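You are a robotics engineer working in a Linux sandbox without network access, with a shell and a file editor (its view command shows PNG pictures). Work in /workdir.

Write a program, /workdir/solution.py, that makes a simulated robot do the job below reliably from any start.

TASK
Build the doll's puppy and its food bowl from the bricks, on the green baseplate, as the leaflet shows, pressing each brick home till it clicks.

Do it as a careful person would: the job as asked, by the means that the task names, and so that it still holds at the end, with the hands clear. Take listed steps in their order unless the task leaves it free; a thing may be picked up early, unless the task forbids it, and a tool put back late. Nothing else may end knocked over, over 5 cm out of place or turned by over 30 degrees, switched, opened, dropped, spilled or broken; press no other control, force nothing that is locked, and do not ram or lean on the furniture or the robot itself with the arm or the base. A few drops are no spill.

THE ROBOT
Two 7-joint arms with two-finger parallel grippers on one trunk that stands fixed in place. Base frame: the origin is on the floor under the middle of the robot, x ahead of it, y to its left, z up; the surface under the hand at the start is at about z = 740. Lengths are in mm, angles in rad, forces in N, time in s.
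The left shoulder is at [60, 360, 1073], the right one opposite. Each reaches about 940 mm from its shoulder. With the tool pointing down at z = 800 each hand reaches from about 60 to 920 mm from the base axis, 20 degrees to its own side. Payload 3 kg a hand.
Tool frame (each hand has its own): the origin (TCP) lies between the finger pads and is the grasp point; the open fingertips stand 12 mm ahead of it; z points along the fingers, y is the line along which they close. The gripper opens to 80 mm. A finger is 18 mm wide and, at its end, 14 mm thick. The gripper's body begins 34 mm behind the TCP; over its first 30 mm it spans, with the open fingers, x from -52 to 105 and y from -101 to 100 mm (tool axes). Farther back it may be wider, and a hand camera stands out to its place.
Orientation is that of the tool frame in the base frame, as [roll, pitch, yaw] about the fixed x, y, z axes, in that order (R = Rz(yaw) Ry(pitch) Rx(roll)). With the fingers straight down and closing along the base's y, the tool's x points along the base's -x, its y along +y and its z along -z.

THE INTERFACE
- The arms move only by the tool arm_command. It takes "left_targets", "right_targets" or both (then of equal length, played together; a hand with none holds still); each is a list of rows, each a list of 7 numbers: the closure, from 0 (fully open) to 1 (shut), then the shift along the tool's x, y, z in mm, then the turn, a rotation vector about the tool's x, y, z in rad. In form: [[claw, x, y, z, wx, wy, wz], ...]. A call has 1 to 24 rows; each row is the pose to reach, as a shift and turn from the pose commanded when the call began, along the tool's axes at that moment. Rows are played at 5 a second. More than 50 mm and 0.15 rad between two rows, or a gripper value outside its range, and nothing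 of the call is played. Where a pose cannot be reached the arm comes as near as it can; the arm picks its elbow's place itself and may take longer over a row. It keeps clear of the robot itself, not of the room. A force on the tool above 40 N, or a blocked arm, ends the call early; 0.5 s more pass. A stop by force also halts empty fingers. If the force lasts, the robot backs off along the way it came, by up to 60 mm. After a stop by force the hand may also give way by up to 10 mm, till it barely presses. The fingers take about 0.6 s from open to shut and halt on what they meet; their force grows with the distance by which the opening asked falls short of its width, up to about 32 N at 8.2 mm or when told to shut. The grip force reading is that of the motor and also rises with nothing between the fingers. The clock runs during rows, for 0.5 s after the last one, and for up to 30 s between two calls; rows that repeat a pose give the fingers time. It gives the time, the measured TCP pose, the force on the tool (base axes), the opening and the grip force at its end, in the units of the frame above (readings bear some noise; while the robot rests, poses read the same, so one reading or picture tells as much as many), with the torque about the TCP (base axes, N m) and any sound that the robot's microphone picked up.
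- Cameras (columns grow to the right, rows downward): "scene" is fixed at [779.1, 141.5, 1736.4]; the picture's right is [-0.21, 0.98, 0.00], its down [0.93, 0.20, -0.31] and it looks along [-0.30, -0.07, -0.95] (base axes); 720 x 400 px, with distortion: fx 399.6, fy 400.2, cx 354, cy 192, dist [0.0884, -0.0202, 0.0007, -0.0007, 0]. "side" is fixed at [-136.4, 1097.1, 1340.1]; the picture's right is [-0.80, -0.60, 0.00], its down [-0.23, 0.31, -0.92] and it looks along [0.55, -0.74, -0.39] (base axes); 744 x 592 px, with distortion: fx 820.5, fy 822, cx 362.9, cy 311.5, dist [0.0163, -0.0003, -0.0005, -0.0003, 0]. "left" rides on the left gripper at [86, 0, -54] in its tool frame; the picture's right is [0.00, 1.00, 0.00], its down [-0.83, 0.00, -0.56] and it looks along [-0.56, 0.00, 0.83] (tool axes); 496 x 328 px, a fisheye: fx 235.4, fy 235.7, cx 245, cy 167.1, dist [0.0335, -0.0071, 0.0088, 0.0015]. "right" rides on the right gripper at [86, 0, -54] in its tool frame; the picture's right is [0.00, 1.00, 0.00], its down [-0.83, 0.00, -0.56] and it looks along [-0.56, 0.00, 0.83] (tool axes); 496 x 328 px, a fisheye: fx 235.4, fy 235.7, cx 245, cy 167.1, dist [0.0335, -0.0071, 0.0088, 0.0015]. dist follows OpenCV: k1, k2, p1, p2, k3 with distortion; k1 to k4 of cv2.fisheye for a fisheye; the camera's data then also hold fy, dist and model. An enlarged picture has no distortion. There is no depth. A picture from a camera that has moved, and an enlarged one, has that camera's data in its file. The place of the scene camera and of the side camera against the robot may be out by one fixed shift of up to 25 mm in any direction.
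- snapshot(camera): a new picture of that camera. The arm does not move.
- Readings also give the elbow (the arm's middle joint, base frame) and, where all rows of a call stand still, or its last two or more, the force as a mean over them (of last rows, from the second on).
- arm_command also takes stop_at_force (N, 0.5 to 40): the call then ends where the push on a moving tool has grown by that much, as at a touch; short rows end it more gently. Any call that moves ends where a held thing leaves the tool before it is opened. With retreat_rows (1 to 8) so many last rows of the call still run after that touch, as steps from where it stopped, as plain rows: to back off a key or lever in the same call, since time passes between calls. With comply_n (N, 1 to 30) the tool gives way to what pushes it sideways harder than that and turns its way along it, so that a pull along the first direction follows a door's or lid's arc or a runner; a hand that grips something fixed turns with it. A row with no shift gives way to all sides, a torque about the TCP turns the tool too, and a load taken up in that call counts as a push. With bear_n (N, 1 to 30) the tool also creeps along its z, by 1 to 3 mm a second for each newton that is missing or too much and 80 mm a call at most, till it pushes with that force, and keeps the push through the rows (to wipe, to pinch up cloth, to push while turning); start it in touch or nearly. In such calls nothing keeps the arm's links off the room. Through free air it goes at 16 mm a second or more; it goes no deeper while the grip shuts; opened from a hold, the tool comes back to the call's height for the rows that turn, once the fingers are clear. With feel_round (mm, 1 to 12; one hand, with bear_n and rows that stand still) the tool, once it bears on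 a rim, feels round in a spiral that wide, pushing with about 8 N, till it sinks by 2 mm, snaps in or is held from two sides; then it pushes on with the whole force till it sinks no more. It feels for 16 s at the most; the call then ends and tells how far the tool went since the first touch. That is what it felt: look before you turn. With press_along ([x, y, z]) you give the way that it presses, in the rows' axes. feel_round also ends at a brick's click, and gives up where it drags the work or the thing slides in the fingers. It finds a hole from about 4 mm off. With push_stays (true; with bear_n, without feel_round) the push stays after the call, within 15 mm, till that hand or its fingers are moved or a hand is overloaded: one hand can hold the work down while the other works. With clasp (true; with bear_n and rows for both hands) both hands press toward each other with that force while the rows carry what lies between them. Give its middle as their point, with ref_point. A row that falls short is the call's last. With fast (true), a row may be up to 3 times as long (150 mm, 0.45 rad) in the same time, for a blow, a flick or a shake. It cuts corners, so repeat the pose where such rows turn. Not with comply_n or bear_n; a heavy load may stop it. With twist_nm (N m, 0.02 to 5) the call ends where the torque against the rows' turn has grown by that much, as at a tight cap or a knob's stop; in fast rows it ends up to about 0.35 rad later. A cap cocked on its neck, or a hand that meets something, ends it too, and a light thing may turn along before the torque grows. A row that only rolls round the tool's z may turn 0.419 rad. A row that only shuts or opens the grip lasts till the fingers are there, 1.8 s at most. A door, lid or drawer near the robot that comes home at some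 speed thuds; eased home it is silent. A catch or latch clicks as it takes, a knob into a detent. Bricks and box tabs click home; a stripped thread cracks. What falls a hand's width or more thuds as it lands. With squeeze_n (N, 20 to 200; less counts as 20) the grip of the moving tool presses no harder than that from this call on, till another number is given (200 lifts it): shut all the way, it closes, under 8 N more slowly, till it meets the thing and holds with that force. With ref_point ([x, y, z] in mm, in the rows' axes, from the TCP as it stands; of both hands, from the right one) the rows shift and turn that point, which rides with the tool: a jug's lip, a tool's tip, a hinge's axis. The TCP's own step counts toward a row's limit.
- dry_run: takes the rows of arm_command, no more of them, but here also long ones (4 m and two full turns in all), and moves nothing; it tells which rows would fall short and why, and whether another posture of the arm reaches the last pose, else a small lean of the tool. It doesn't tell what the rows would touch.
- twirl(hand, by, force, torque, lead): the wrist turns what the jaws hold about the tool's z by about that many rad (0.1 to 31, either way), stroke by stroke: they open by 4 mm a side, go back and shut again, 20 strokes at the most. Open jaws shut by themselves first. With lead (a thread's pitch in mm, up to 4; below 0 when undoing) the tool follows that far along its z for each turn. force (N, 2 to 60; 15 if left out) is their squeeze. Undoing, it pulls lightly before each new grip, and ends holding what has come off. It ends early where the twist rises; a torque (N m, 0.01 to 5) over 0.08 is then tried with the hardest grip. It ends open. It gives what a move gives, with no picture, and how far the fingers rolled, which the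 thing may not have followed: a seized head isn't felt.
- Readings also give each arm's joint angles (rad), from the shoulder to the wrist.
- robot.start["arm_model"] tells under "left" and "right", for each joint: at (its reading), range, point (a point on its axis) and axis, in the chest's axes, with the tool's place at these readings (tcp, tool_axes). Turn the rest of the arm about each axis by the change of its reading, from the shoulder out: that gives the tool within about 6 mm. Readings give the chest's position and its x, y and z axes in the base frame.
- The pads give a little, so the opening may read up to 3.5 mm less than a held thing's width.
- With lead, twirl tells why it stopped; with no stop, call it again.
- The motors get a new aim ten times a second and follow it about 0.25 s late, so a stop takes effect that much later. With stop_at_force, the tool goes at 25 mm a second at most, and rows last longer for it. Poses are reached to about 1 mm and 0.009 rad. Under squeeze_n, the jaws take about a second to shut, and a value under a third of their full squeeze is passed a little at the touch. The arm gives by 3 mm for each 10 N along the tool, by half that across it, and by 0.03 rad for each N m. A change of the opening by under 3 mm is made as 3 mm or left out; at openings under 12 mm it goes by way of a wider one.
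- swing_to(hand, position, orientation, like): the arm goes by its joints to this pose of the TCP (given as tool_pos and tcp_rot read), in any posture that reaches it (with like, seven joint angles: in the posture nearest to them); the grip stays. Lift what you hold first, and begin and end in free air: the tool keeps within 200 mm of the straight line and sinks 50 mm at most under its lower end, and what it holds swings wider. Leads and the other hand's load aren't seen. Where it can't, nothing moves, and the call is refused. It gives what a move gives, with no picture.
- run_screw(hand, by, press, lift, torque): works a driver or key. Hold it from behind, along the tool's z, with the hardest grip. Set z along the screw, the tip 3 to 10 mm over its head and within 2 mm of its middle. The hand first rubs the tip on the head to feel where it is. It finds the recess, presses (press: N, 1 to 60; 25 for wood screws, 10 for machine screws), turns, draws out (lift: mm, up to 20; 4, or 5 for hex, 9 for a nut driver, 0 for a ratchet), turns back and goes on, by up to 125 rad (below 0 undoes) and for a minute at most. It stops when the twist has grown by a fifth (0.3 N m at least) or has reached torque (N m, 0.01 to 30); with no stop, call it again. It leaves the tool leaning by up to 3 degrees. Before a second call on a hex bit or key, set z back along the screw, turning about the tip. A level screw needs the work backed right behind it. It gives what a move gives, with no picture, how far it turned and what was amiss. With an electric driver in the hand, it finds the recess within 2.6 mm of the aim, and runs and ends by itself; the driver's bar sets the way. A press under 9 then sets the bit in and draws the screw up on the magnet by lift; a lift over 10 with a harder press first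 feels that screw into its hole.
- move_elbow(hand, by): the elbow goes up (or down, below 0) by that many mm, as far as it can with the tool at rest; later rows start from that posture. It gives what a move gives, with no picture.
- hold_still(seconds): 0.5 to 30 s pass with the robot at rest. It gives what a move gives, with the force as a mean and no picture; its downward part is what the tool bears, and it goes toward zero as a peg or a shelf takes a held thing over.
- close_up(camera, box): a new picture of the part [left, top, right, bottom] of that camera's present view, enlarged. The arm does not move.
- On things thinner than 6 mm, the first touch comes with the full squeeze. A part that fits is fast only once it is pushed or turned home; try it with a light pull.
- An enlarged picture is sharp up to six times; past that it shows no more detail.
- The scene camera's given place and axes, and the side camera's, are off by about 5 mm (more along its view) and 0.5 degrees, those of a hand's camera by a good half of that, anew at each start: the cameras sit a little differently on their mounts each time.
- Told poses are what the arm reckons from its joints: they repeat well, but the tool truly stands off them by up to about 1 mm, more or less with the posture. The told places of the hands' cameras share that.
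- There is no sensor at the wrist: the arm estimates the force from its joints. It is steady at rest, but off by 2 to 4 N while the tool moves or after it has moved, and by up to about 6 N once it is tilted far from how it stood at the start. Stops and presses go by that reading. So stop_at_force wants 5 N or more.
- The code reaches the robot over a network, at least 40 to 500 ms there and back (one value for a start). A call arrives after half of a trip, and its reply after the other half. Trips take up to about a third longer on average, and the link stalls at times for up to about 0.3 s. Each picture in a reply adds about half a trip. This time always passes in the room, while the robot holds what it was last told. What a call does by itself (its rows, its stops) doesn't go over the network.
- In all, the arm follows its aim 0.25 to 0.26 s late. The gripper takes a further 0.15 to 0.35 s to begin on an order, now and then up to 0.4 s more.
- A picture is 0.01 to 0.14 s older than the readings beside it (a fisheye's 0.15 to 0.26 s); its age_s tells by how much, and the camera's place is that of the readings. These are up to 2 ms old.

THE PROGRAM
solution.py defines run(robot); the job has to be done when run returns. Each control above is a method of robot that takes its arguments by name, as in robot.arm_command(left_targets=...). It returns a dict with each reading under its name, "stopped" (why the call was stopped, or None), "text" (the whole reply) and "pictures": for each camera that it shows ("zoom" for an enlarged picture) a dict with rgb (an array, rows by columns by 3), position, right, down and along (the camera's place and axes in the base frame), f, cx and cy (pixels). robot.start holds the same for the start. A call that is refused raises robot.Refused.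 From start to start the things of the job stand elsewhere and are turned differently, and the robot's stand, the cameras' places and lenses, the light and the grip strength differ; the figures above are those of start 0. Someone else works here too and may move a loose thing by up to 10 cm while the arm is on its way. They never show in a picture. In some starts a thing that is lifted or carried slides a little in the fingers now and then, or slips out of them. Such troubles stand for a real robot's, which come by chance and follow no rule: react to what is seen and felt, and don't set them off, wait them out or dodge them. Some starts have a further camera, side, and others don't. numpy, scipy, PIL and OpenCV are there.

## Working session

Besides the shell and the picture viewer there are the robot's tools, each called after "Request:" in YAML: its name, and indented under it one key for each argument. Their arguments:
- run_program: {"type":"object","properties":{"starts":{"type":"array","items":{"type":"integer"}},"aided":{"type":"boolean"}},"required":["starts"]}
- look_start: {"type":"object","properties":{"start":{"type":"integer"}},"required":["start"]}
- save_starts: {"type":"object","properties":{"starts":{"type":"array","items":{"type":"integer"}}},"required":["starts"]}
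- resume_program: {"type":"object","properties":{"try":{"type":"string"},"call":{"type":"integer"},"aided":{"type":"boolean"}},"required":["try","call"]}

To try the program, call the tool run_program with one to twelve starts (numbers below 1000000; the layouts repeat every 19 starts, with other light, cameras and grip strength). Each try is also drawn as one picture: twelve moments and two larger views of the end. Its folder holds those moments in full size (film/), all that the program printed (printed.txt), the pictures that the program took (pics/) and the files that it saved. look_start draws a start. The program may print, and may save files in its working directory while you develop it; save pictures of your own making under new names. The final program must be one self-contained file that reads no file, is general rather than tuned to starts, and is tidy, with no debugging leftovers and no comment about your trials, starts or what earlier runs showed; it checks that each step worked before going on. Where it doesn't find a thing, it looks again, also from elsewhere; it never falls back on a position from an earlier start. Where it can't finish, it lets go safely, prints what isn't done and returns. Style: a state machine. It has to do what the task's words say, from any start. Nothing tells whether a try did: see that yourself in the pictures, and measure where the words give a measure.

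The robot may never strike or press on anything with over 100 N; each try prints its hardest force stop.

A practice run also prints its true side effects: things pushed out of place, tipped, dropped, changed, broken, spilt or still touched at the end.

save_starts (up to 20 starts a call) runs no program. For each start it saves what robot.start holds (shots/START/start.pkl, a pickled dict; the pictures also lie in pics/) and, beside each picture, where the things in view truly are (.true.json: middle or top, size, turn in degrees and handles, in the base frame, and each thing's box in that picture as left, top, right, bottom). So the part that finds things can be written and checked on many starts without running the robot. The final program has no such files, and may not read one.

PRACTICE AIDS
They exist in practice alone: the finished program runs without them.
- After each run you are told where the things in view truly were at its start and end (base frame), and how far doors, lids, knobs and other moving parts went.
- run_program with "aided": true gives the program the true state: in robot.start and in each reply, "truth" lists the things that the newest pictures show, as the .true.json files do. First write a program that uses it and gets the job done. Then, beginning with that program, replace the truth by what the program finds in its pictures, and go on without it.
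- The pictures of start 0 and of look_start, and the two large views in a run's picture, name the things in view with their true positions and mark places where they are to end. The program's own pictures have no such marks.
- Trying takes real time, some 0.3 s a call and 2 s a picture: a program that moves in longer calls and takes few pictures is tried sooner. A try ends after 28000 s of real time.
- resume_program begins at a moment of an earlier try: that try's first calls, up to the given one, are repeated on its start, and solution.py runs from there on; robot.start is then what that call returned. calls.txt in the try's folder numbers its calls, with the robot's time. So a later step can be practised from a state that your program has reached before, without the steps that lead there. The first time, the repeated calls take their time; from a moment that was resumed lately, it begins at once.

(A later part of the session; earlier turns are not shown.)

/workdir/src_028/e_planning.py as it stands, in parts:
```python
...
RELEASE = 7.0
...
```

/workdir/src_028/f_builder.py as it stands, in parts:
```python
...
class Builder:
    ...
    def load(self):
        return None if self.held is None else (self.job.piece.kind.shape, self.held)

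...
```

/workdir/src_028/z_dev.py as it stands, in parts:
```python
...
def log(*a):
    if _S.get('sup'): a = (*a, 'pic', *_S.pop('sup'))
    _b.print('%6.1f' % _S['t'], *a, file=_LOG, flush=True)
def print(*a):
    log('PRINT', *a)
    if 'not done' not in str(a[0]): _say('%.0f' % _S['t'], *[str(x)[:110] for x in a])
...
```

View /workdir/v/m.png

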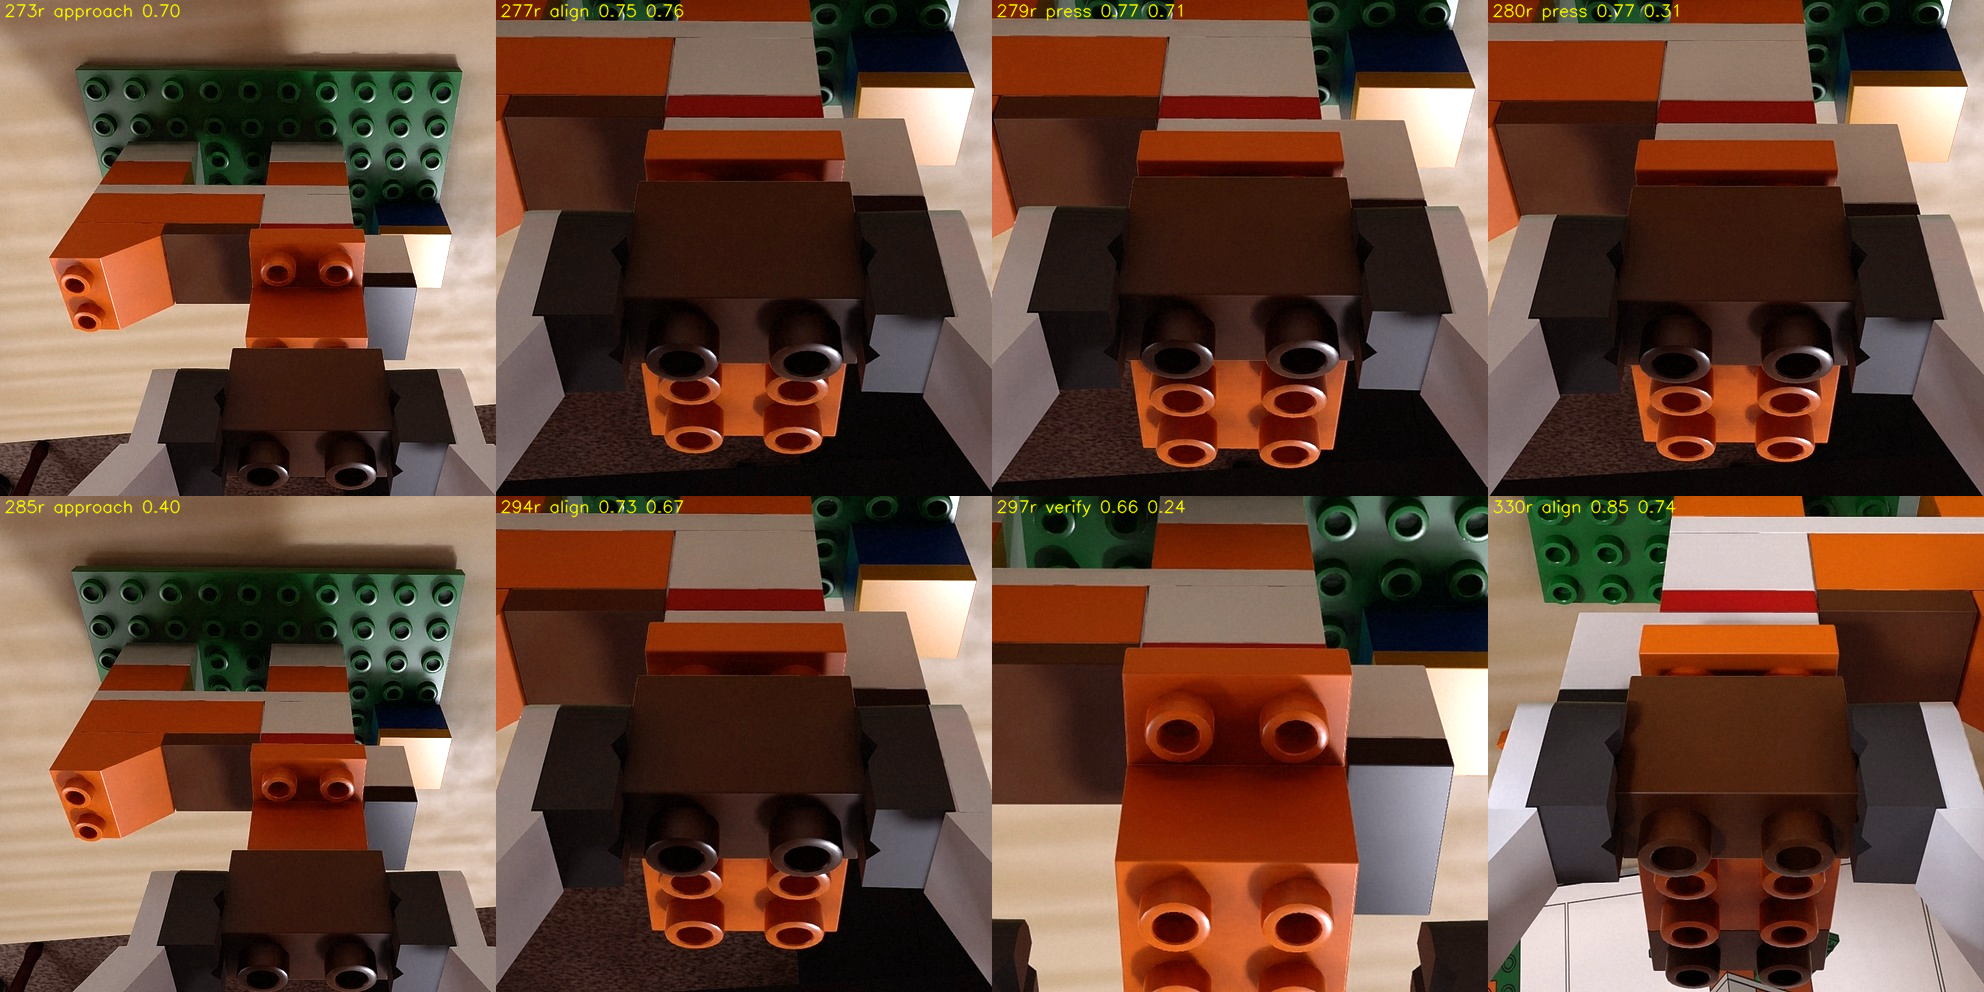

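```bash
cd /workdir && cat > t1.py <<'E'
import pickle,sys,json
R=pickle.load(open('runs/028_start15/rec.pkl','rb'))['rec']
for n in (247,302,310):
    t=R[n]['hunt'][5]
    print(n,type(t))
    if isinstance(t,dict): t=list(t.values())[0] if len(t)<5 else t
    for x in (t if isinstance(t,list) else t.items()): print('  ',json.dumps(x)[:210])
E
python3 t1.py | cut -c1-200; cat runs/028_start15/printed.txt | tail -5
```

```text
247 <class 'list'>
   {"name": "green base plate", "centre": [645.0, 69.0, 745.0], "size": [160.0, 96.0, 11.0], "yaw": 82.0, "tilt": 0, "foot_top_z": [740.0, 751.0]}
   {"name": "white two-by-two brick", "centre": [643.0, 53.0, 758.0], "size": [32.0, 32.0, 23.0], "yaw": 82.0, "tilt": 0, "foot_top_z": [746.0, 770.0]}
   {"name": "white two-by-two brick", "centre": [643.0, 53.0, 803.0], "size": [32.0, 32.0, 23.0], "yaw": -8.0, "tilt": 0, "foot_top_z": [791.0, 815.0]}
   {"name": "orange two-by-two brick", "centre": [852.0, 261.0, 752.0], "size": [32.0, 32.0, 23.0], "yaw": 155.0, "tilt": 0, "foot_top_z": [740.0, 763.0]}
   {"name": "orange two-by-two brick", "centre": [643.0, 53.0, 777.0], "size": [32.0, 32.0, 23.0], "yaw": 172.0, "tilt": 0, "foot_top_z": [766.0, 789.0]}
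   {"name": "blue two-by-two brick", "centre": [605.0, 10.0, 758.0], "size": [32.0, 32.0, 23.0], "yaw": 82.0, "tilt": 0, "foot_top_z": [746.0, 770.0]}
   {"name": "yellow two-by-two building tile", "centre": [605.0, 10.0, 769.0], "size": [32.0, 32.0, 6.0], "yaw": 172.0, "tilt": 0, "foot_top_z": [766.0, 772.0]}
   {"name": "white two-by-six building plate", "centre": [648.0, 85.0, 790.0], "size": [96.0, 32.0, 11.0], "yaw": -98.0, "tilt": 0, "foot_top_z": [785.0, 796.0]}
   {"name": "orange two-by-four brick", "centre": [650.0, 101.0, 803.0], "size": [64.0, 32.0, 23.0], "yaw": 82.0, "tilt": 0, "foot_top_z": [791.0, 815.0]}
   {"name": "white two-by-two brick", "centre": [652.0, 116.0, 758.0], "size": [32.0, 32.0, 23.0], "yaw": -8.0, "tilt": 0, "foot_top_z": [746.0, 770.0]}
   {"name": "brown two-by-two building tile", "centre": [648.0, 85.0, 814.0], "size": [32.0, 32.0, 6.0], "yaw": -98.0, "tilt": 0, "foot_top_z": [810.0, 817.0]}
   {"name": "orange two-by-two sloped brick", "centre": [652.0, 117.0, 822.0], "size": [32.0, 32.0, 23.0], "yaw": -98.0, "tilt": 1, "foot_top_z": [810.0, 834.0]}
   {"name": "red two-by-two building plate", "centre": [644.0, 53.0, 816.0], "size": [32.0, 32.0, 11.0], "yaw": 172.0, "tilt": 0, "foot_top_z": [810.0, 821.0]}
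   {"name": "white two-by-three brick", "centre": [642.0, 45.0, 829.0], "size": [48.0, 32.0, 23.0], "yaw": 82.0, "tilt": 0, "foot_top_z": [817.0, 840.0]}
   {"name": "orange two-by-four building plate", "centre": [750.0, -20.0, 745.0], "size": [64.0, 32.0, 11.0], "yaw": 110.0, "tilt": 0, "foot_top_z": [740.0, 751.0]}
   {"name": "black one-by-two building tile", "centre": [533.0, -31.0, 743.0], "size": [32.0, 16.0, 6.0], "yaw": 180.0, "tilt": 0, "foot_top_z": [740.0, 746.0]}
302 <class 'list'>
   {"name": "green base plate", "centre": [642.0, 70.0, 745.0], "size": [160.0, 96.0, 11.0], "yaw": 82.0, "tilt": 0, "foot_top_z": [740.0, 751.0]}
   {"name": "white two-by-two brick", "centre": [640.0, 54.0, 758.0], "size": [32.0, 32.0, 23.0], "yaw": 82.0, "tilt": 0, "foot_top_z": [746.0, 770.0]}
   {"name": "white two-by-two brick", "centre": [640.0, 54.0, 803.0], "size": [32.0, 32.0, 23.0], "yaw": -8.0, "tilt": 1, "foot_top_z": [791.0, 815.0]}
   {"name": "orange two-by-two brick", "centre": [641.0, 54.0, 854.0], "size": [32.0, 32.0, 23.0], "yaw": -8.0, "tilt": 1, "foot_top_z": [842.0, 866.0]}
   {"name": "orange two-by-two brick", "centre": [640.0, 54.0, 777.0], "size": [32.0, 32.0, 23.0], "yaw": 172.0, "tilt": 0, "foot_top_z": [765.0, 789.0]}
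   {"name": "blue two-by-two brick", "centre": [602.0, 11.0, 758.0], "size": [32.0, 32.0, 23.0], "yaw": 82.0, "tilt": 0, "foot_top_z": [746.0, 770.0]}
   {"name": "yellow two-by-two building tile", "centre": [602.0, 11.0, 769.0], "size": [32.0, 32.0, 6.0], "yaw": 172.0, "tilt": 0, "foot_top_z": [766.0, 772.0]}
   {"name": "white two-by-six building plate", "centre": [645.0, 86.0, 790.0], "size": [96.0, 32.0, 11.0], "yaw": -98.0, "tilt": 0, "foot_top_z": [785.0, 796.0]}
   {"name": "orange two-by-four brick", "centre": [647.0, 102.0, 803.0], "size": [64.0, 32.0, 23.0], "yaw": 82.0, "tilt": 0, "foot_top_z": [791.0, 815.0]}
   {"name": "white two-by-two brick", "centre": [649.0, 118.0, 758.0], "size": [32.0, 32.0, 23.0], "yaw": -8.0, "tilt": 0, "foot_top_z": [746.0, 770.0]}
   {"name": "brown two-by-two building tile", "centre": [645.0, 86.0, 814.0], "size": [32.0, 32.0, 6.0], "yaw": -98.0, "tilt": 1, "foot_top_z": [810.0, 817.0]}
   {"name": "orange two-by-two sloped brick", "centre": [649.0, 118.0, 822.0], "size": [32.0, 32.0, 23.0], "yaw": -98.0, "tilt": 1, "foot_top_z": [810.0, 834.0]}
   {"name": "red two-by-two building plate", "centre": [641.0, 54.0, 816.0], "size": [32.0, 32.0, 11.0], "yaw": 172.0, "tilt": 1, "foot_top_z": [810.0, 821.0]}
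   {"name": "white two-by-three brick", "centre": [640.0, 46.0, 829.0], "size": [48.0, 32.0, 23.0], "yaw": 82.0, "tilt": 1, "foot_top_z": [817.0, 841.0]}
   {"name": "orange two-by-four building plate", "centre": [750.0, -20.0, 745.0], "size": [64.0, 32.0, 11.0], "yaw": 110.0, "tilt": 0, "foot_top_z": [740.0, 751.0]}
   {"name": "black one-by-two building tile", "centre": [638.0, 30.0, 839.0], "size": [32.0, 16.0, 6.0], "yaw": 172.0, "tilt": 1, "foot_top_z": [836.0, 843.0]}
310 <class 'list'>
   {"name": "green base plate", "centre": [642.0, 70.0, 745.0], "size": [160.0, 96.0, 11.0], "yaw": 82.0, "tilt": 0, "foot_top_z": [740.0, 751.0]}
   {"name": "white two-by-two brick", "centre": [640.0, 54.0, 758.0], "size": [32.0, 32.0, 23.0], "yaw": 82.0, "tilt": 0, "foot_top_z": [746.0, 770.0]}
   {"name": "white two-by-two brick", "centre": [640.0, 54.0, 803.0], "size": [32.0, 32.0, 23.0], "yaw": -8.0, "tilt": 1, "foot_top_z": [791.0, 815.0]}
   {"name": "orange two-by-two brick", "centre": [641.0, 54.0, 854.0], "size": [32.0, 32.0, 23.0], "yaw": -8.0, "tilt": 1, "foot_top_z": [842.0, 866.0]}
   {"name": "orange two-by-two brick", "centre": [640.0, 54.0, 777.0], "size": [32.0, 32.0, 23.0], "yaw": 172.0, "tilt": 0, "foot_top_z": [765.0, 789.0]}
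   {"name": "blue two-by-two brick", "centre": [602.0, 11.0, 758.0], "size": [32.0, 32.0, 23.0], "yaw": 82.0, "tilt": 0, "foot_top_z": [746.0, 770.0]}
   {"name": "yellow two-by-two building tile", "centre": [602.0, 11.0, 769.0], "size": [32.0, 32.0, 6.0], "yaw": 172.0, "tilt": 0, "foot_top_z": [766.0, 772.0]}
   {"name": "white two-by-six building plate", "centre": [645.0, 86.0, 790.0], "size": [96.0, 32.0, 11.0], "yaw": -98.0, "tilt": 0, "foot_top_z": [785.0, 796.0]}
   {"name": "orange two-by-four brick", "centre": [647.0, 102.0, 803.0], "size": [64.0, 32.0, 23.0], "yaw": 82.0, "tilt": 0, "foot_top_z": [791.0, 815.0]}
   {"name": "white two-by-two brick", "centre": [649.0, 118.0, 758.0], "size": [32.0, 32.0, 23.0], "yaw": -8.0, "tilt": 0, "foot_top_z": [746.0, 770.0]}
   {"name": "brown two-by-two building tile", "centre": [645.0, 86.0, 814.0], "size": [32.0, 32.0, 6.0], "yaw": -98.0, "tilt": 1, "foot_top_z": [810.0, 817.0]}
   {"name": "orange two-by-two sloped brick", "centre": [649.0, 118.0, 822.0], "size": [32.0, 32.0, 23.0], "yaw": -98.0, "tilt": 1, "foot_top_z": [810.0, 834.0]}
   {"name": "red two-by-two building plate", "centre": [641.0, 54.0, 816.0], "size": [32.0, 32.0, 11.0], "yaw": 172.0, "tilt": 1, "foot_top_z": [810.0, 821.0]}
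   {"name": "white two-by-three brick", "centre": [640.0, 46.0, 829.0], "size": [48.0, 32.0, 23.0], "yaw": 82.0, "tilt": 1, "foot_top_z": [817.0, 841.0]}
   {"name": "orange two-by-four building plate", "centre": [750.0, -20.0, 745.0], "size": [64.0, 32.0, 11.0], "yaw": 110.0, "tilt": 0, "foot_top_z": [740.0, 751.0]}
   {"name": "black one-by-two building tile", "centre": [638.0, 30.0, 839.0], "size": [32.0, 16.0, 6.0], "yaw": 172.0, "tilt": 1, "foot_top_z": [836.0, 843.0]}
built 20 troubles 13 real 1685
```

```bash
cd /workdir && cat > pst.py <<'E'
# press statistics: pst.py RUN...
import sys,glob,re,numpy as np,collections
rows=[]
for run in sys.argv[1:]:
  for d in sorted(glob.glob('runs/%s_start*'%run)):
    cur=None
    for l in open(d+'/log.txt'):
        if 'ALIGNED' in l:
            m=re.search(r'ALIGNED (\d+) \[(.*?)\]',l); cur=dict(d=d[5:],t=float(l[:6]),seat=int(m[1]),al=np.array(m[2].split(),float),s=[],sight=[],end=None); rows.append(cur)
        elif cur and cur['end'] is None:
            if 'SUNK' in l:
                m=re.search(r'SUNK (\S+) \[(.*?)\] clicks (\d+) F (\S+) gap (\S+)',l); cur['s'].append((float(m[1]),np.array(m[2].split(),float),int(m[3]),float(m[4]),float(m[5])))
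            elif 'sight err' in l:
                m=re.search(r'sight err \[(.*?)\].*gap (\S+)',l); cur['sight'].append((np.array(m[1].split(),float),float(m[2])))
            else:
                m=re.match(r' *[\d.]+ (ALIGN|RELEASE|RECOVER|PRESS) ',l)
                if m and (m[1]!='PRESS' or cur['s']): cur['end']=m[1]
print(len(rows),collections.Counter(r['end'] for r in rows))
by=collections.defaultdict(list)
for r in rows: by[r['seat']].append(r)
for k in sorted(by):
    f=[max(s[3] for s in r['s'])-r['s'][0][3] for r in by[k] if r['s'] and r['end']=='RELEASE']
    print(k,len(by[k]),'retry',sum(r['end']!='RELEASE' for r in by[k]),'F',np.percentile(f,[10,50,90,100]).round(1))
lat=np.array([np.abs(r['sight'][0][0][:2]) for r in rows if r['sight']]); bad=np.array([r['end']!='RELEASE' or not r['s'][-1][2] for r in rows if r['sight']])
e=lat.max(1)
for a,b in ((0,.3),(.3,.5),(.5,.7),(.7,.9),(.9,1.2),(1.2,9)): m=(e>=a)&(e<b); print(a,b,m.sum(),bad[m].sum())
for r in rows:
    if r['s'] and (r['end']!='RELEASE' or not r['s'][-1][2]): print(r['d'],r['t'],r['seat'],r['end'],r['sight'] and r['sight'][0][0][:2],[(s[3],s[4]) for s in r['s']],[g for _,g in r['sight']])
E
python3 pst.py 022 025 028 | cut -c1-220
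```

```text
423 Counter({'RELEASE': 372, 'ALIGN': 49, 'RECOVER': 2})
0 27 retry 2 F [ 7.7 10.2 15.7 17.4]
1 28 retry 3 F [ 8.1  9.6 16.  21.7]
2 30 retry 5 F [ 8.  10.8 16.  19.4]
3 29 retry 4 F [ 7.6  9.9 17.4 32.1]
4 27 retry 3 F [ 8.   9.8 14.6 16.3]
5 27 retry 5 F [ 7.9  9.4 11.6 18.2]
6 25 retry 3 F [14.2 16.7 23.  24.8]
7 25 retry 5 F [14.9 17.5 22.8 25.2]
8 20 retry 0 F [ 8.   8.9 13.7 14.1]
9 21 retry 2 F [ 7.9  8.7 14.5 15.9]
10 21 retry 1 F [ 9.  13.1 16.2 20.5]
11 19 retry 1 F [ 9.6 14.2 15.  27.4]
12 24 retry 6 F [ 7.5 10.6 18.1 27.2]
13 17 retry 3 F [ 7.4 11.2 15.2 20.6]
14 13 retry 0 F [ 4.1  4.7  9.  12. ]
15 13 retry 0 F [ 8.   8.9 13.2 13.6]
16 14 retry 1 F [ 3.6  5.7 10.2 11.4]
17 13 retry 1 F [3.5 4.7 6.2 6.9]
18 17 retry 5 F [16.3 20.6 23.3 30. ]
19 13 retry 1 F [ 7.6  9.  17.7 20. ]
0 0.3 221 15
0.3 0.5 106 12
0.5 0.7 49 9
0.7 0.9 28 11
0.9 1.2 15 6
1.2 9 4 3
022_start12 325.8 6 ALIGN [-0.77 -0.32] [(2.8, 5.0), (11.8, 5.1), (20.9, 5.2), (4.2, 5.3), (0.0, 5.6)] [5.0, 5.2, 5.5]
022_start12 373.3 7 ALIGN [-0.1   0.05] [(3.1, 3.3), (9.6, 3.6), (16.0, 3.6), (4.0, 3.7), (-1.1, 4.4)] [3.8, 3.1, 4.4]
022_start12 561.8 11 RELEASE [-0.47  0.08] [(1.2, 3.0), (6.8, 2.8), (8.7, 0.6), (16.5, 0.2), (21.0, 0.1), (28.6, 0.0), (3.7, -0.0)] [3.5, 0.4]
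022_start14 67.9 0 ALIGN [-0.21 -0.99] [(5.1, 5.2), (12.7, 4.5), (20.8, 4.7), (4.3, 4.7), (1.2, 4.1)] [4.5, 4.5, 4.1]
022_start14 203.2 3 ALIGN [-0.23  0.82] [(-0.1, 3.9), (6.7, 4.1), (14.6, 4.1), (1.7, 5.0), (-0.8, 5.2)] [4.3, 4.6, 5.5]
022_start14 216.6 3 ALIGN [0.45 0.22] [(3.1, 3.7), (10.9, 3.7), (18.8, 3.7), (5.1, 3.8), (0.7, 4.5)] [3.7, 3.7, 4.8]
022_start15 150.2 2 ALIGN [ 0.35 -0.76] [(3.3, 3.6), (11.7, 3.6), (19.5, 3.5), (5.5, 3.6), (1.0, 4.4)] [3.5, 3.5, 4.5]
022_start15 522.3 12 ALIGN [0.22 0.05] [(4.7, 4.7), (11.7, 4.4), (19.0, 4.5), (5.1, 4.7), (2.2, 4.6)] [4.6, 4.5, 4.9]
022_start16 165.2 2 ALIGN [ 0.5  -0.29] [(2.1, 3.6), (9.4, 3.9), (16.6, 4.2), (4.1, 4.4), (-0.1, 4.6)] [3.8, 3.7, 4.8]
022_start16 438.3 7 ALIGN [-0.08 -0.03] [(2.7, 3.7), (8.0, 3.6), (14.4, 3.6), (4.7, 3.7), (-1.3, 4.3)] [3.7, 3.1, 3.2]
022_start17 830.6 17 ALIGN [-0.56 -0.88] [(1.6, 4.5), (4.5, 4.4), (8.9, 4.4), (10.9, 4.3), (5.2, 4.5), (-0.4, 5.3)] [4.3, 4.4, 5.2]
022_start2 183.6 3 RELEASE [ 0.04 -0.05] [(2.3, 3.5), (8.1, 3.5), (14.9, 3.4), (20.8, 3.1), (27.8, 2.8), (34.4, 2.6), (-1.0, 1.1)] [3.6, 0.6]
022_start2 238.8 4 ALIGN [0.31 0.11] [(1.9, 3.9), (8.8, 3.7), (15.4, 3.7), (4.3, 3.7), (-0.7, 5.4)] [3.9, 3.9, 5.4]
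022_start2 365.6 7 ALIGN [-0.05  0.08] [(2.1, 4.0), (8.2, 3.6), (13.8, 3.4), (3.8, 3.4), (0.2, 4.3)] [3.6, 3.1, 3.1]
022_start2 572.9 12 ALIGN [-0.28 -0.17] [(3.4, 4.9), (9.6, 4.9), (15.8, 4.9), (3.3, 5.0), (0.5, 5.0)] [4.9, 5.0, 5.1]
022_start2 647.5 13 ALIGN [ 0.3  -0.24] [(2.6, 3.2), (8.7, 3.4), (16.3, 3.4), (6.8, 3.5), (-0.1, 4.9)] [3.4, 3.3, 4.6]
022_start2 858.6 18 ALIGN [-0.2   0.06] [(3.4, 4.5), (8.9, 4.7), (14.4, 4.4), (20.9, 4.4), (3.1, 3.9), (0.5, 4.0)] [4.6, 3.4, 3.8]
022_start2 877.1 18 ALIGN [-1.18  0.45] [(2.4, 4.4), (6.9, 4.8), (13.2, 4.9), (20.0, 4.8), (2.7, 4.9), (-0.7, 7.0)] [5.0, 5.0, 6.8]
022_start9 282.4 5 ALIGN [-0.1   0.15] [(1.7, 3.8), (11.5, 3.8), (18.6, 3.8), (4.7, 3.9), (-1.0, 5.2)] [4.0, 3.8, 5.1]
022_start9 672.1 12 RELEASE [0.11 0.36] [(1.9, 3.1), (7.9, 2.7), (9.3, 0.5), (15.5, -0.0), (22.0, -0.0), (29.1, -0.2), (3.5, -0.2)] [3.3, -0.2]
022_start9 713.7 13 ALIGN [ 0.48 -0.15] [(1.7, 4.2), (8.3, 3.8), (15.0, 3.8), (2.7, 3.9), (-0.3, 3.8)] [3.9, 3.6, 4.2]
025_start1 437.9 4 ALIGN [ 0.36 -0.09] [(2.6, 3.8), (10.3, 3.2), (17.4, 3.2), (24.7, 2.9), (32.3, 2.6), (5.4, 2.6), (1.1, 5.4)] [3.6, 3.3, 5.1]
025_start1 546.1 5 ALIGN [-0.42  0.11] [(4.9, 5.5), (10.9, 5.1), (20.0, 5.2), (3.8, 4.0), (1.8, 4.7)] [5.3, 3.6, 3.8]
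025_start18 413.1 3 ALIGN [0.  0.3] [(1.8, 3.2), (9.0, 3.5), (16.3, 3.5), (4.2, 3.6), (-0.4, 5.0)] [3.6, 3.6, 5.4]
025_start18 587.6 5 ALIGN [1.5  0.23] [(3.7, 4.9), (11.5, 4.0), (18.2, 3.7), (3.9, 3.8), (0.8, 3.6)] [3.7, 3.8, 3.7]
025_start3 231.2 1 ALIGN [0.26 1.04] [(0.4, 4.5), (9.2, 3.9), (17.3, 4.0), (3.1, 4.0), (-0.8, 4.8)] [3.9, 3.8, 4.8]
025_start3 1461.0 14 RELEASE [-0.61  0.08] [(0.6, 4.2), (4.0, 2.9), (5.5, 2.6), (5.5, 0.6), (6.6, -0.3), (8.4, -0.2), (12.6, -0.3), (4.6, -0.3)] [3.4, 0.3]
025_start4 247.7 2 ALIGN [0.78 0.04] [(2.2, 3.4), (9.5, 3.8), (17.2, 3.4), (4.2, 3.5), (-0.2, 4.6)] [3.5, 3.3, 4.3]
025_start4 356.3 4 ALIGN [-0.45  0.38] [(5.0, 4.8), (11.5, 5.1), (17.5, 5.0), (4.6, 5.0), (0.7, 5.1)] [4.8, 4.7, 4.9]
025_start4 678.8 7 ALIGN [ 0.09 -0.71] [(2.9, 4.3), (9.5, 4.0), (16.8, 3.9), (4.7, 4.0), (-0.9, 4.1)] [4.0, 3.8, 4.7]
025_start4 924.0 11 ALIGN [-0.19 -0.89] [(2.4, 3.9), (9.3, 3.9), (16.4, 3.8), (5.1, 3.9), (-0.3, 6.1)] [4.0, 3.9, 6.0]
025_start6 129.4 2 ALIGN [0.29 0.41] [(0.6, 3.7), (9.2, 3.6), (17.7, 3.6), (3.3, 3.6), (-1.3, 4.7)] [3.6, 3.6, 4.5]
025_start6 434.1 6 ALIGN [-0.47 -0.56] [(5.1, 5.1), (12.8, 4.8), (20.4, 4.7), (3.3, 3.1), (-0.4, 5.2)] [4.9, 3.3, 4.4]
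025_start7 538.3 5 ALIGN [-0.75 -0.29] [(3.6, 4.9), (12.5, 4.6), (18.1, 4.7), (4.7, 4.7), (-0.3, 4.7)] [4.8, 4.7, 3.9]
025_start7 740.1 9 ALIGN [ 0.24 -0.09] [(4.4, 3.7), (10.9, 4.0), (17.8, 3.7), (6.1, 3.8), (1.2, 4.7)] [3.8, 3.8, 4.6]
028_start10 858.3 12 ALIGN [-0.51 -0.49] [(0.8, 4.7), (8.6, 4.6), (16.8, 4.6), (3.7, 4.7), (-0.8, 5.2)] [4.7, 4.6, 5.3]
028_start11 166.0 1 ALIGN [ 0.44 -0.96] [(2.6, 5.0), (11.2, 4.2), (17.3, 4.2), (2.7, 4.2), (0.2, 4.6)] [4.3, 4.2, 4.9]
028_start12 97.1 1 ALIGN [0.1  0.08] [(2.8, 3.8), (11.0, 3.8), (18.6, 3.6), (4.8, 3.6), (-0.4, 5.3)] [3.9, 3.8, 5.4]
028_start12 144.9 2 ALIGN [-0.22  0.24] [(2.9, 3.5), (10.0, 3.7), (18.0, 3.7), (5.6, 3.6), (-0.8, 5.1)] [3.7, 3.7, 4.4]
028_start15 822.0 10 ALIGN [-0.13 -0.27] [(4.7, 5.2), (12.0, 5.4), (15.9, 4.3), (24.4, 4.3), (31.2, 4.2), (4.2, 4.4), (1.7, 5.8)] [5.6, 4.5, 6.0]
028_start15 1184.6 16 RECOVER [-0.44 -1.14] [(1.6, 3.9), (4.2, 4.0), (6.0, 3.7), (9.7, 3.4), (11.2, 3.2), (1.8, 2.0), (0.0, 5.7)] [3.8, 2.5]
028_start15 1245.4 16 RELEASE [1.36 0.69] [(1.8, 4.3), (1.9, 2.1), (2.7, 1.0), (5.4, 1.1), (8.5, 0.9), (10.4, 0.8), (12.4, 0.7), (5.4, 0.8)] [3.9, 2.0]
028_start16 495.9 5 ALIGN [0.58 0.22] [(3.2, 3.6), (10.0, 3.8), (14.7, 3.6), (4.8, 3.8), (-1.4, 6.1)] [3.6, 3.6, 6.0]
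028_start17 989.7 12 ALIGN [ 0.17 -0.28] [(4.9, 5.1), (12.8, 4.9), (22.0, 4.8), (4.9, 4.9), (1.0, 5.2)] [5.1, 5.0, 5.1]
028_start17 1042.9 13 ALIGN [0.84 0.43] [(1.0, 4.1), (9.9, 3.8), (16.0, 3.7), (1.8, 3.6), (-3.1, 4.8)] [3.9, 3.7, 5.4]
028_start17 1288.6 18 ALIGN [-0.45  0.42] [(3.3, 4.6), (12.6, 4.5), (20.7, 4.5), (4.5, 4.7), (1.1, 5.5)] [4.6, 4.5, 5.4]
028_start17 1307.1 18 ALIGN [-0.78 -0.43] [(2.7, 4.6), (10.0, 4.8), (18.7, 4.7), (4.8, 3.6), (2.2, 6.1)] [4.9, 3.6, 5.4]
028_start17 1318.9 18 ALIGN [0.27 0.  ] [(3.9, 3.2), (11.3, 3.0), (18.6, 3.0), (5.0, 3.3), (0.0, 3.7)] [3.3, 2.7, 2.8]
028_start2 185.3 3 ALIGN [-0.09  0.82] [(3.9, 4.2), (10.9, 4.4), (17.5, 4.2), (6.2, 4.2), (0.9, 5.4)] [4.2, 4.2, 5.4]
028_start2 356.5 7 ALIGN [ 0.55 -0.02] [(3.8, 3.5), (9.5, 3.5), (15.2, 3.4), (5.7, 3.4), (-1.1, 4.6)] [3.6, 2.9, 3.0]
028_start2 678.8 12 ALIGN [-0.26 -0.18] [(0.3, 4.5), (5.9, 5.0), (11.8, 5.0), (1.3, 5.2), (-1.7, 6.1)] [4.8, 5.0, 5.8]
028_start8 99.5 0 ALIGN [-1.77 -0.04] [(1.6, 4.0), (8.9, 5.1), (15.3, 4.9), (22.7, 4.9), (27.0, 4.8), (1.7, 5.4), (-1.7, 7.4)] [5.7, 5.5, 7.6]
028_start9 430.5 6 ALIGN [0.12 0.64] [(4.8, 5.2), (13.3, 5.0), (18.6, 4.9), (3.2, 5.0), (1.0, 5.5)] [4.9, 4.8, 5.4]
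028_start9 675.0 9 RECOVER [-0.3  -0.62] [(3.0, 4.5), (10.1, 3.9), (18.1, 3.8), (26.2, 3.4)] [4.6]
028_start9 870.0 12 ALIGN [-0.93  0.02] [(1.7, 4.5), (9.1, 4.6), (15.9, 4.7), (4.5, 4.7), (-0.7, 5.5)] [4.8, 4.7, 5.4]
028_start9 1402.0 19 ALIGN [-0.19 -0.51] [(4.3, 5.4), (11.9, 5.2), (19.6, 5.1), (2.7, 5.1), (-0.3, 5.8)] [5.2, 5.1, 6.0]
```

```bash
cd /workdir && cat dv.py ev.py d20.py d22.py | cut -c1-220; ls runs | sed 's/_start.*//' | uniq | tr '\n' ' '; sed -n 1,203p src/b_vision.py
```

```text
import pickle,time,sys,glob
exec(''.join(open(f).read() for f in sorted(glob.glob('/workdir/src/[a-y]_*.py'))))
np.set_printoptions(precision=2,suppress=True,linewidth=200)
def campose(p):
    T=np.eye(4);M=np.stack([p['right'],p['down'],p['along']],1);U,_,V=np.linalg.svd(M);T[:3,:3]=U@V;T[:3,3]=p['position'];return T
def mkview(p,corr=np.eye(4)): return View(p['rgb'],campose(p)@corr,p['f'],(p['cx'],p['cy']))
def tool(r):
    T=np.eye(4);T[:3,:3]=r['R'];T[:3,3]=r['p'];return T
def draw(view,items,k=2,gain=1.3):
    im=cv2.convertScaleAbs(cv2.resize(view.rgb,None,fx=k,fy=k,interpolation=cv2.INTER_CUBIC),alpha=gain)
    for n,(e,pose) in enumerate(items):
        for u in view.project(apply(pose,e.points)):
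            cv2.circle(im,tuple(int(round(((x+.5)*k-.5)*16)) for x in u),14,[(0,255,255),(255,0,255),(0,255,0),(255,255,0)][n%4],-1,cv2.LINE_AA,4)
    return im
def save(ims,cols,name='m'):
    h=max(i.shape[0] for i in ims);w=max(i.shape[1] for i in ims)
    o=np.zeros((h*((len(ims)+cols-1)//cols),w*cols,3),np.uint8)
    for n,i in enumerate(ims): o[h*(n//cols):h*(n//cols)+i.shape[0],w*(n%cols):w*(n%cols)+i.shape[1]]=i
    cv2.imwrite(f'/workdir/v/{name}.png',o[...,::-1])
LC=np.array([(200,170,120),(255,255,255),(255,120,0),(255,230,0),(110,50,10),(220,0,0),(255,100,200),(0,0,255),(0,160,0),(30,30,30),(90,0,90)],np.uint8)
def annotate(pv,found,labels=None):
    im=cv2.convertScaleAbs(pv.rgb,alpha=1.2) if labels is None else LC[labels]
    im=np.ascontiguousarray(im)
    for p in found:
        o=outline(pv,*p.body);cv2.polylines(im,[o],True,(0,255,255),1)
        cv2.putText(im,'%s %.2f'%(p.kind.name,p.score),(int(o[:,0].min())-20,int(o[:,1].min())-3),0,.42,(0,0,160),1,cv2.LINE_AA)
    return im
import sys,re,numpy as np
# touch statistics: one line per attempt
def vec(l): return np.array(re.findall(r'-?\d+\.?\d*',l[l.index('[')+1:l.index(']')]),float)
for run in sys.argv[1:]:
    L=open(f'runs/{run}/log.txt').read().split('\n');out=None
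    for l in L:
        if 'ALIGNED' in l:
            if out: print(out)
            e=vec(l);out='%2s (%5.2f %5.2f %4.1f y%3.0f)'%(l.split('ALIGNED')[1].split()[0],*e[:3],e[5])
        elif out and 'SUNK' in l:
            e=vec(l);out+=' %.1f@%.0f%s'%(e[2],float(l.split(' F ')[1].split()[0]),'*'*int(l.split('clicks ')[1].split()[0]))
        elif out and 'sight err' in l:
            e=vec(l);out+='=[%.1f %.1f %.1f]'%(*e[:3],)
        elif 'PRINT' in l and 'not done' not in l: print(out or '',l[:150]);out=None
        elif out and ('CHOOSE' in l or 'RECOVER' in l or ' ALIGN ' in l): print(out);out=None
from d12 import *
from multiprocessing import Pool
R=pickle.load(open('/tmp/strays.pkl','rb')); K={k.name:k for k in KINDS+[BASEPLATE]}
import cases as CS
KN={c['name']:c['kind'].name for c in CS.cases()}
def one(r):
    line,name,pose,score,known=r
    if score<.42 or ONLY and name not in ONLY: return
    T=Table([FakeHand('left'),FakeHand('right')]); T.base=known[0][1]
    T.loose=[Piece(K[n],p) for n,p in known[1:] if CLEAN==0 or abs(p[2,3]-740)<.01 or abs(p[2,2]-1)<1e-6]
    T.built=[]; T.known_top=np.float32([p[:2,3] for n,p in known])
    p=Piece(K[KN[name]],pose); T.loose.append(p); t=time.time(); j=T.rescue(p)
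    tilt=lambda q:np.degrees(np.arccos(np.clip(q[2,2],-1,1)))
    s='%5s %-19s tilt %3.0f z %4.1f'%(name,p.kind.name,tilt(pose),apply(pose,p.kind.shape.hull)[:,2].min()-740)
    if j: s+=' top %.2f'%toppling(p.kind.shape,j.spot)+' -> %3.0f %s ax %s w%.0f+%.0f lean %2.0f/%2.0f share %.2f cost %.0f'%(tilt(j.spot),'sq' if j.grip.square else 'RO','xyz'[np.abs(j.grip.hold[:3,1]).argmax()],j.grip.
    else: s+=' NONE'
    return s+' %.0fs'%(time.time()-t)
CLEAN=1; ONLY=sys.argv[1:]
with Pool(2) as P_: print(*filter(None,P_.map(one,R,1)),sep='\n')
from ld import *
for r,c in (('025_start7',551),('025_start7',580),('026_start7',580)):
    b=load(r,c);T=b.table;p=[p for p in T.loose if p.astray][0]
    t=time.time();j=T.rescue(p);print(p.pose[:3,3],j and (j.hand.side,j.tool[:3,2:].T,'twist',offset(p.pose,j.source)[3:],'ax',j.grip.hold[:3,1],'share',pad_share(p.kind.shape,j.grip.hold,j.grip.width-2),j.opening,j.hand
002 003 004 005 006 007 008 009 010 011 012 013 014 015 016 017 018 019 020 021 022 023 024 025 026 027 028 # ---------------------------------------------------------------- fitting edges in pictures

BINS = 12


class View:
    """A picture without distortion, its camera's pose (x right, y down, z ahead) and its gripper (pose, opening)."""

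    def __init__(self, rgb, pose, focal, centre, gripper):
        self.rgb, self.pose, self.focal, self.centre = rgb, pose, focal, np.asarray(centre, float)
        self.gripper = gripper
        self.eye = pose[:3, 3]
        self.matrix = np.array([[focal, 0, centre[0]], [0, focal, centre[1]], [0, 0, 1.0]])
        self._slopes, self._votes = {}, {}

    def project(self, points):
        local = apply(inverse(self.pose), points)
        return self.centre + self.focal * local[..., :2] / np.maximum(local[..., 2:], 1.0)

    def on_plane(self, pixels, z):
        pixels = np.asarray(pixels, float)
        rays = np.concatenate([(pixels - self.centre) / self.focal, np.ones_like(pixels[..., :1])], -1)
        rays = rays @ self.pose[:3, :3].T
        return self.eye + rays * (z - self.eye[2]) / rays[..., 2:]

    def contains(self, pixels, margin=3):
        size = np.array(self.rgb.shape[1::-1])
        return np.all((pixels >= margin) & (pixels < size - margin), axis=-1)

    def crop(self, rows, columns):
        centre = self.centre - [columns.start, rows.start]
        return View(self.rgb[rows, columns], self.pose, self.focal, centre, self.gripper)

    def scale(self, point):
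        """Pixels per mm at a point."""
        return self.focal / ((point - self.eye) @ self.pose[:3, 2])

    def slopes(self, blur):
        """The colour gradients and the strength that sets an edge apart from the grain."""
        if blur not in self._slopes:
            tone = np.log(cv2.GaussianBlur(self.rgb.astype(np.float32), (0, 0), blur) + 24.0)
            across = cv2.Sobel(tone, cv2.CV_32F, 1, 0, scale=blur / 8)
            down = cv2.Sobel(tone, cv2.CV_32F, 0, 1, scale=blur / 8)
            grain = np.median(np.sqrt((across[::3, ::3] ** 2 + down[::3, ::3] ** 2).sum(-1)))
            self._slopes[blur] = across, down, 0.012 + 1.5 * float(grain)
        return self._slopes[blur]

    def votes(self, blur):
        """For each edge direction, how much each pixel looks like such an edge (0 to 1)."""
        if blur not in self._votes:
            across, down, grain = self.slopes(blur)
            xx, xy, yy = ((a * b).sum(-1) for a, b in ((across, across), (across, down), (down, down)))
            maps = []
            for angle in np.arange(BINS) * np.pi / BINS:
                c, s = np.float32(np.cos(angle)), np.float32(np.sin(angle))
                normal = np.maximum(c * c * xx + 2 * c * s * xy + s * s * yy, 0)
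                maps.append(normal / (normal + 4 * np.maximum(xx + yy - normal, 0) + grain ** 2))
            self._votes[blur] = np.stack(maps)
        return self._votes[blur]


def shaded_by_solid(planes, eye, points):
    """Which points a convex solid hides from the eye."""
    start = planes[:, :3] @ eye - planes[:, 3] + 0.08
    rate = (points - eye) @ planes[:, :3].T
    cross = -start / np.where(np.abs(rate) < 1e-9, 1e-9, rate)
    enter = np.where(rate < 0, cross, 0).max(1)
    leave = np.where(rate >= 0, cross, 1).min(1)
    return enter < np.minimum(leave, 1)


def shaded_by_piece(shape, pose, eye, points):
    back = inverse(pose)
    eye, points = apply(back, eye), apply(back, points)
    hidden = shaded_by_solid(shape.planes, eye, points)
    if len(shape.studs) and eye[2] > shape.top:
        low, high = shape.studs.min(0), shape.studs.max(0)
        for z in np.linspace(shape.height, shape.top, 3):
            below = points[:, 2] < min(z + 0.01, shape.top - 0.1)
            part = (z - eye[2]) / np.minimum(points[:, 2:] - eye[2], -1e-6)
            at = eye[:2] + part * (points[:, :2] - eye[:2])
            stud = np.clip(low + np.round((at - low) / PITCH) * PITCH, low, high)
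            hidden |= below & (np.linalg.norm(at - stud, axis=1) < STUD_RADII[0] + 0.3)
    return hidden


def in_picture(view, edges, pose):
    """The edges' pixels, their unit normals, and the pixels' derivatives by the body's six motions."""
    to_camera = inverse(view.pose) @ pose
    local = apply(to_camera, edges.points)
    depth = np.maximum(local[:, 2], 1.0)
    flat = local[:, :2] / depth[:, None]
    axes = to_camera[:3, :3]
    by_shift = (axes[:2] - flat[:, :, None] * axes[2]) * (view.focal / depth)[:, None, None]
    by_turn = np.cross(edges.points[:, None, :], by_shift)
    along = np.einsum("nij,nj->ni", by_shift, edges.directions)
    normals = along[:, ::-1] * [1, -1] / (np.linalg.norm(along, axis=1, keepdims=True) + 1e-9)
    return view.centre + view.focal * flat, normals, np.concatenate([by_shift, by_turn], 2)


def in_sight(view, points, bodies):
    """Which points lie in a picture and are hidden neither by its gripper nor by the bodies (shape, pose)."""
    seen = view.contains(view.project(points))
    for shape, pose in bodies:
        seen[seen] = ~shaded_by_piece(shape, pose, view.eye, points[seen])
    back = inverse(view.gripper[0])
    for ranges in finger_blocks(view.gripper[1]) + [PALM]:
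        planes = block(*ranges) + [0, 0, 0, 0.5]
        seen[seen] = ~shaded_by_solid(planes, apply(back, view.eye), apply(back, points[seen]))
    return seen


def visible_edges(view, parts, pose, others=()):
    """The edges that a view shows of a body made of parts (shape, pose in the body), among other bodies."""
    edges = Edges.joined([shape.edges_facing(apply(inverse(pose @ at), view.eye)).placed(at) for shape, at in parts])
    return edges[in_sight(view, apply(pose, edges.points), [(shape, pose @ at) for shape, at in parts] + list(others))]


def edge_votes(view, pixels, normals, blur):
    """The picture's support for edges at the given pixels; any leading axes are kept."""
    votes = view.votes(blur)
    bins = np.round(np.arctan2(normals[:, 1], normals[:, 0]) * BINS / np.pi).astype(int) % BINS
    column = np.clip(np.rint(pixels[..., 0]).astype(np.int32), 0, votes.shape[2] - 1)
    row = np.clip(np.rint(pixels[..., 1]).astype(np.int32), 0, votes.shape[1] - 1)
    return votes[bins, row, column]


def blur_for(pixels):
    return min((1.0, 1.5, 2.2, 3.2, 4.5), key=lambda blur: abs(blur - pixels))


def search_pose(view, edges, pose, reach, spacing=0.7, most=260):
    """The best supported pose on a grid; reach gives the range of each of the six motions."""
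    edges = edges[np.unique(np.linspace(0, len(edges) - 1, most).astype(int))]
    scale = view.scale(apply(pose, edges.points.mean(0)))
    lever = np.sqrt((edges.points ** 2).sum(1).mean())
    steps = np.r_[[spacing] * 3, [1.3 * spacing / lever] * 3]
    axes = [np.arange(-np.ceil(r / s), np.ceil(r / s) + 1) * s for r, s in zip(reach, steps)]
    shifts = np.stack(np.meshgrid(*axes[:3]), -1).reshape(-1, 3)
    best, best_score = pose, -np.inf
    for angles in np.stack(np.meshgrid(*axes[3:]), -1).reshape(-1, 3):
        turned = pose @ turn(*angles)
        _, normals, _ = in_picture(view, edges, turned)
        points = apply(turned, edges.points) + (shifts @ pose[:3, :3].T)[:, None]
        score = edge_votes(view, view.project(points), normals, blur_for(0.45 * spacing * scale)).mean(1)
        if score.max() > best_score:
            best, best_score = pose @ shift(*shifts[score.argmax()]) @ turn(*angles), score.max()
    return best


def nearest_edges(view, pixels, normals, window, blur):
    """How far along its normal each sample lies from the picture's edge, and that edge's weight."""
    across, down, grain = view.slopes(blur)
    reach = np.linspace(-window, window, 2 * int(np.ceil(window / 0.6)) + 1)
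    at = (pixels[:, None] + reach[:, None] * normals[:, None]).astype(np.float32)
    gx, gy = (cv2.remap(image, at[..., 0], at[..., 1], cv2.INTER_LINEAR) for image in (across, down))
    nx, ny = normals[:, 0, None, None], normals[:, 1, None, None]
    strength = ((gx * nx + gy * ny) ** 2).sum(-1)
    quality = strength / (strength + 4 * ((gx * ny - gy * nx) ** 2).sum(-1) + grain ** 2)
    strength = np.sqrt(strength)
    peak = (strength[:, 1:-1] >= strength[:, :-2]) & (strength[:, 1:-1] > strength[:, 2:])
    merit = peak * (quality * strength ** 0.3 * np.exp(-(reach / window) ** 2))[:, 1:-1]
    rows, index = np.arange(len(pixels)), merit.argmax(1) + 1
    before, top, after = (strength[rows, index + k] for k in (-1, 0, 1))
    between = np.clip(0.5 * (after - before) / (2 * top - before - after + 1e-9), -0.5, 0.5)
    return reach[index] + between * (reach[1] - reach[0]), quality[rows, index] * peak.any(1)


def refine_pose(sightings, pose, prior, spread, window=1.0):
    """Least-squares pose from (view, edges) pairs, held to a prior pose by the given spread."""
    stiffness = np.diag(1.0 / np.square(spread))
    for width in window * np.array([1.0, 1.0, 0.7, 0.7, 0.5, 0.5]):
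        matrix, pull = stiffness.copy(), stiffness @ offset(pose, prior)
        for view, edges in (sighting for sighting in sightings if len(sighting[1])):
            scale = view.scale(apply(pose, edges.points.mean(0)))
            pixels, normals, motion = in_picture(view, edges, pose)
            reach = max(width * scale, 1.8)
            error, weight = nearest_edges(view, pixels, normals, reach, blur_for(0.15 * scale))
            rows = np.einsum("ni,nij->nj", normals, motion)
            weight = weight / (1 + (error / (0.4 * reach)) ** 2) / (0.6 * scale) ** 2
            matrix += rows.T @ (rows * weight[:, None])
            pull += rows.T @ (error * weight)
        pose = moved(pose, np.linalg.solve(matrix, pull))
    return pose


def support(view, edges, pose):
    """How well the picture bears out the edges at this pose, from 0 to 1."""
    if len(edges) < 8:
        return 0.0
    scale = view.scale(apply(pose, edges.points.mean(0)))
    pixels, normals, _ = in_picture(view, edges, pose)
    near = max(0.3 * scale, 1.1)
    error, weight = nearest_edges(view, pixels, normals, 2 * near, blur_for(0.15 * scale))
    return float(np.mean(weight * np.exp(-0.5 * (error / near) ** 2)))


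def balanced_support(view, edges, pose):
    """Support in which studs and outer edges count alike, as studs also match one row off."""
    groups = [group for group in (edges[edges.on_stud], edges[~edges.on_stud]) if len(group) >= 8]
    return float(np.prod([support(view, group, pose) for group in groups]) ** (1 / len(groups))) if groups else 0.0
```

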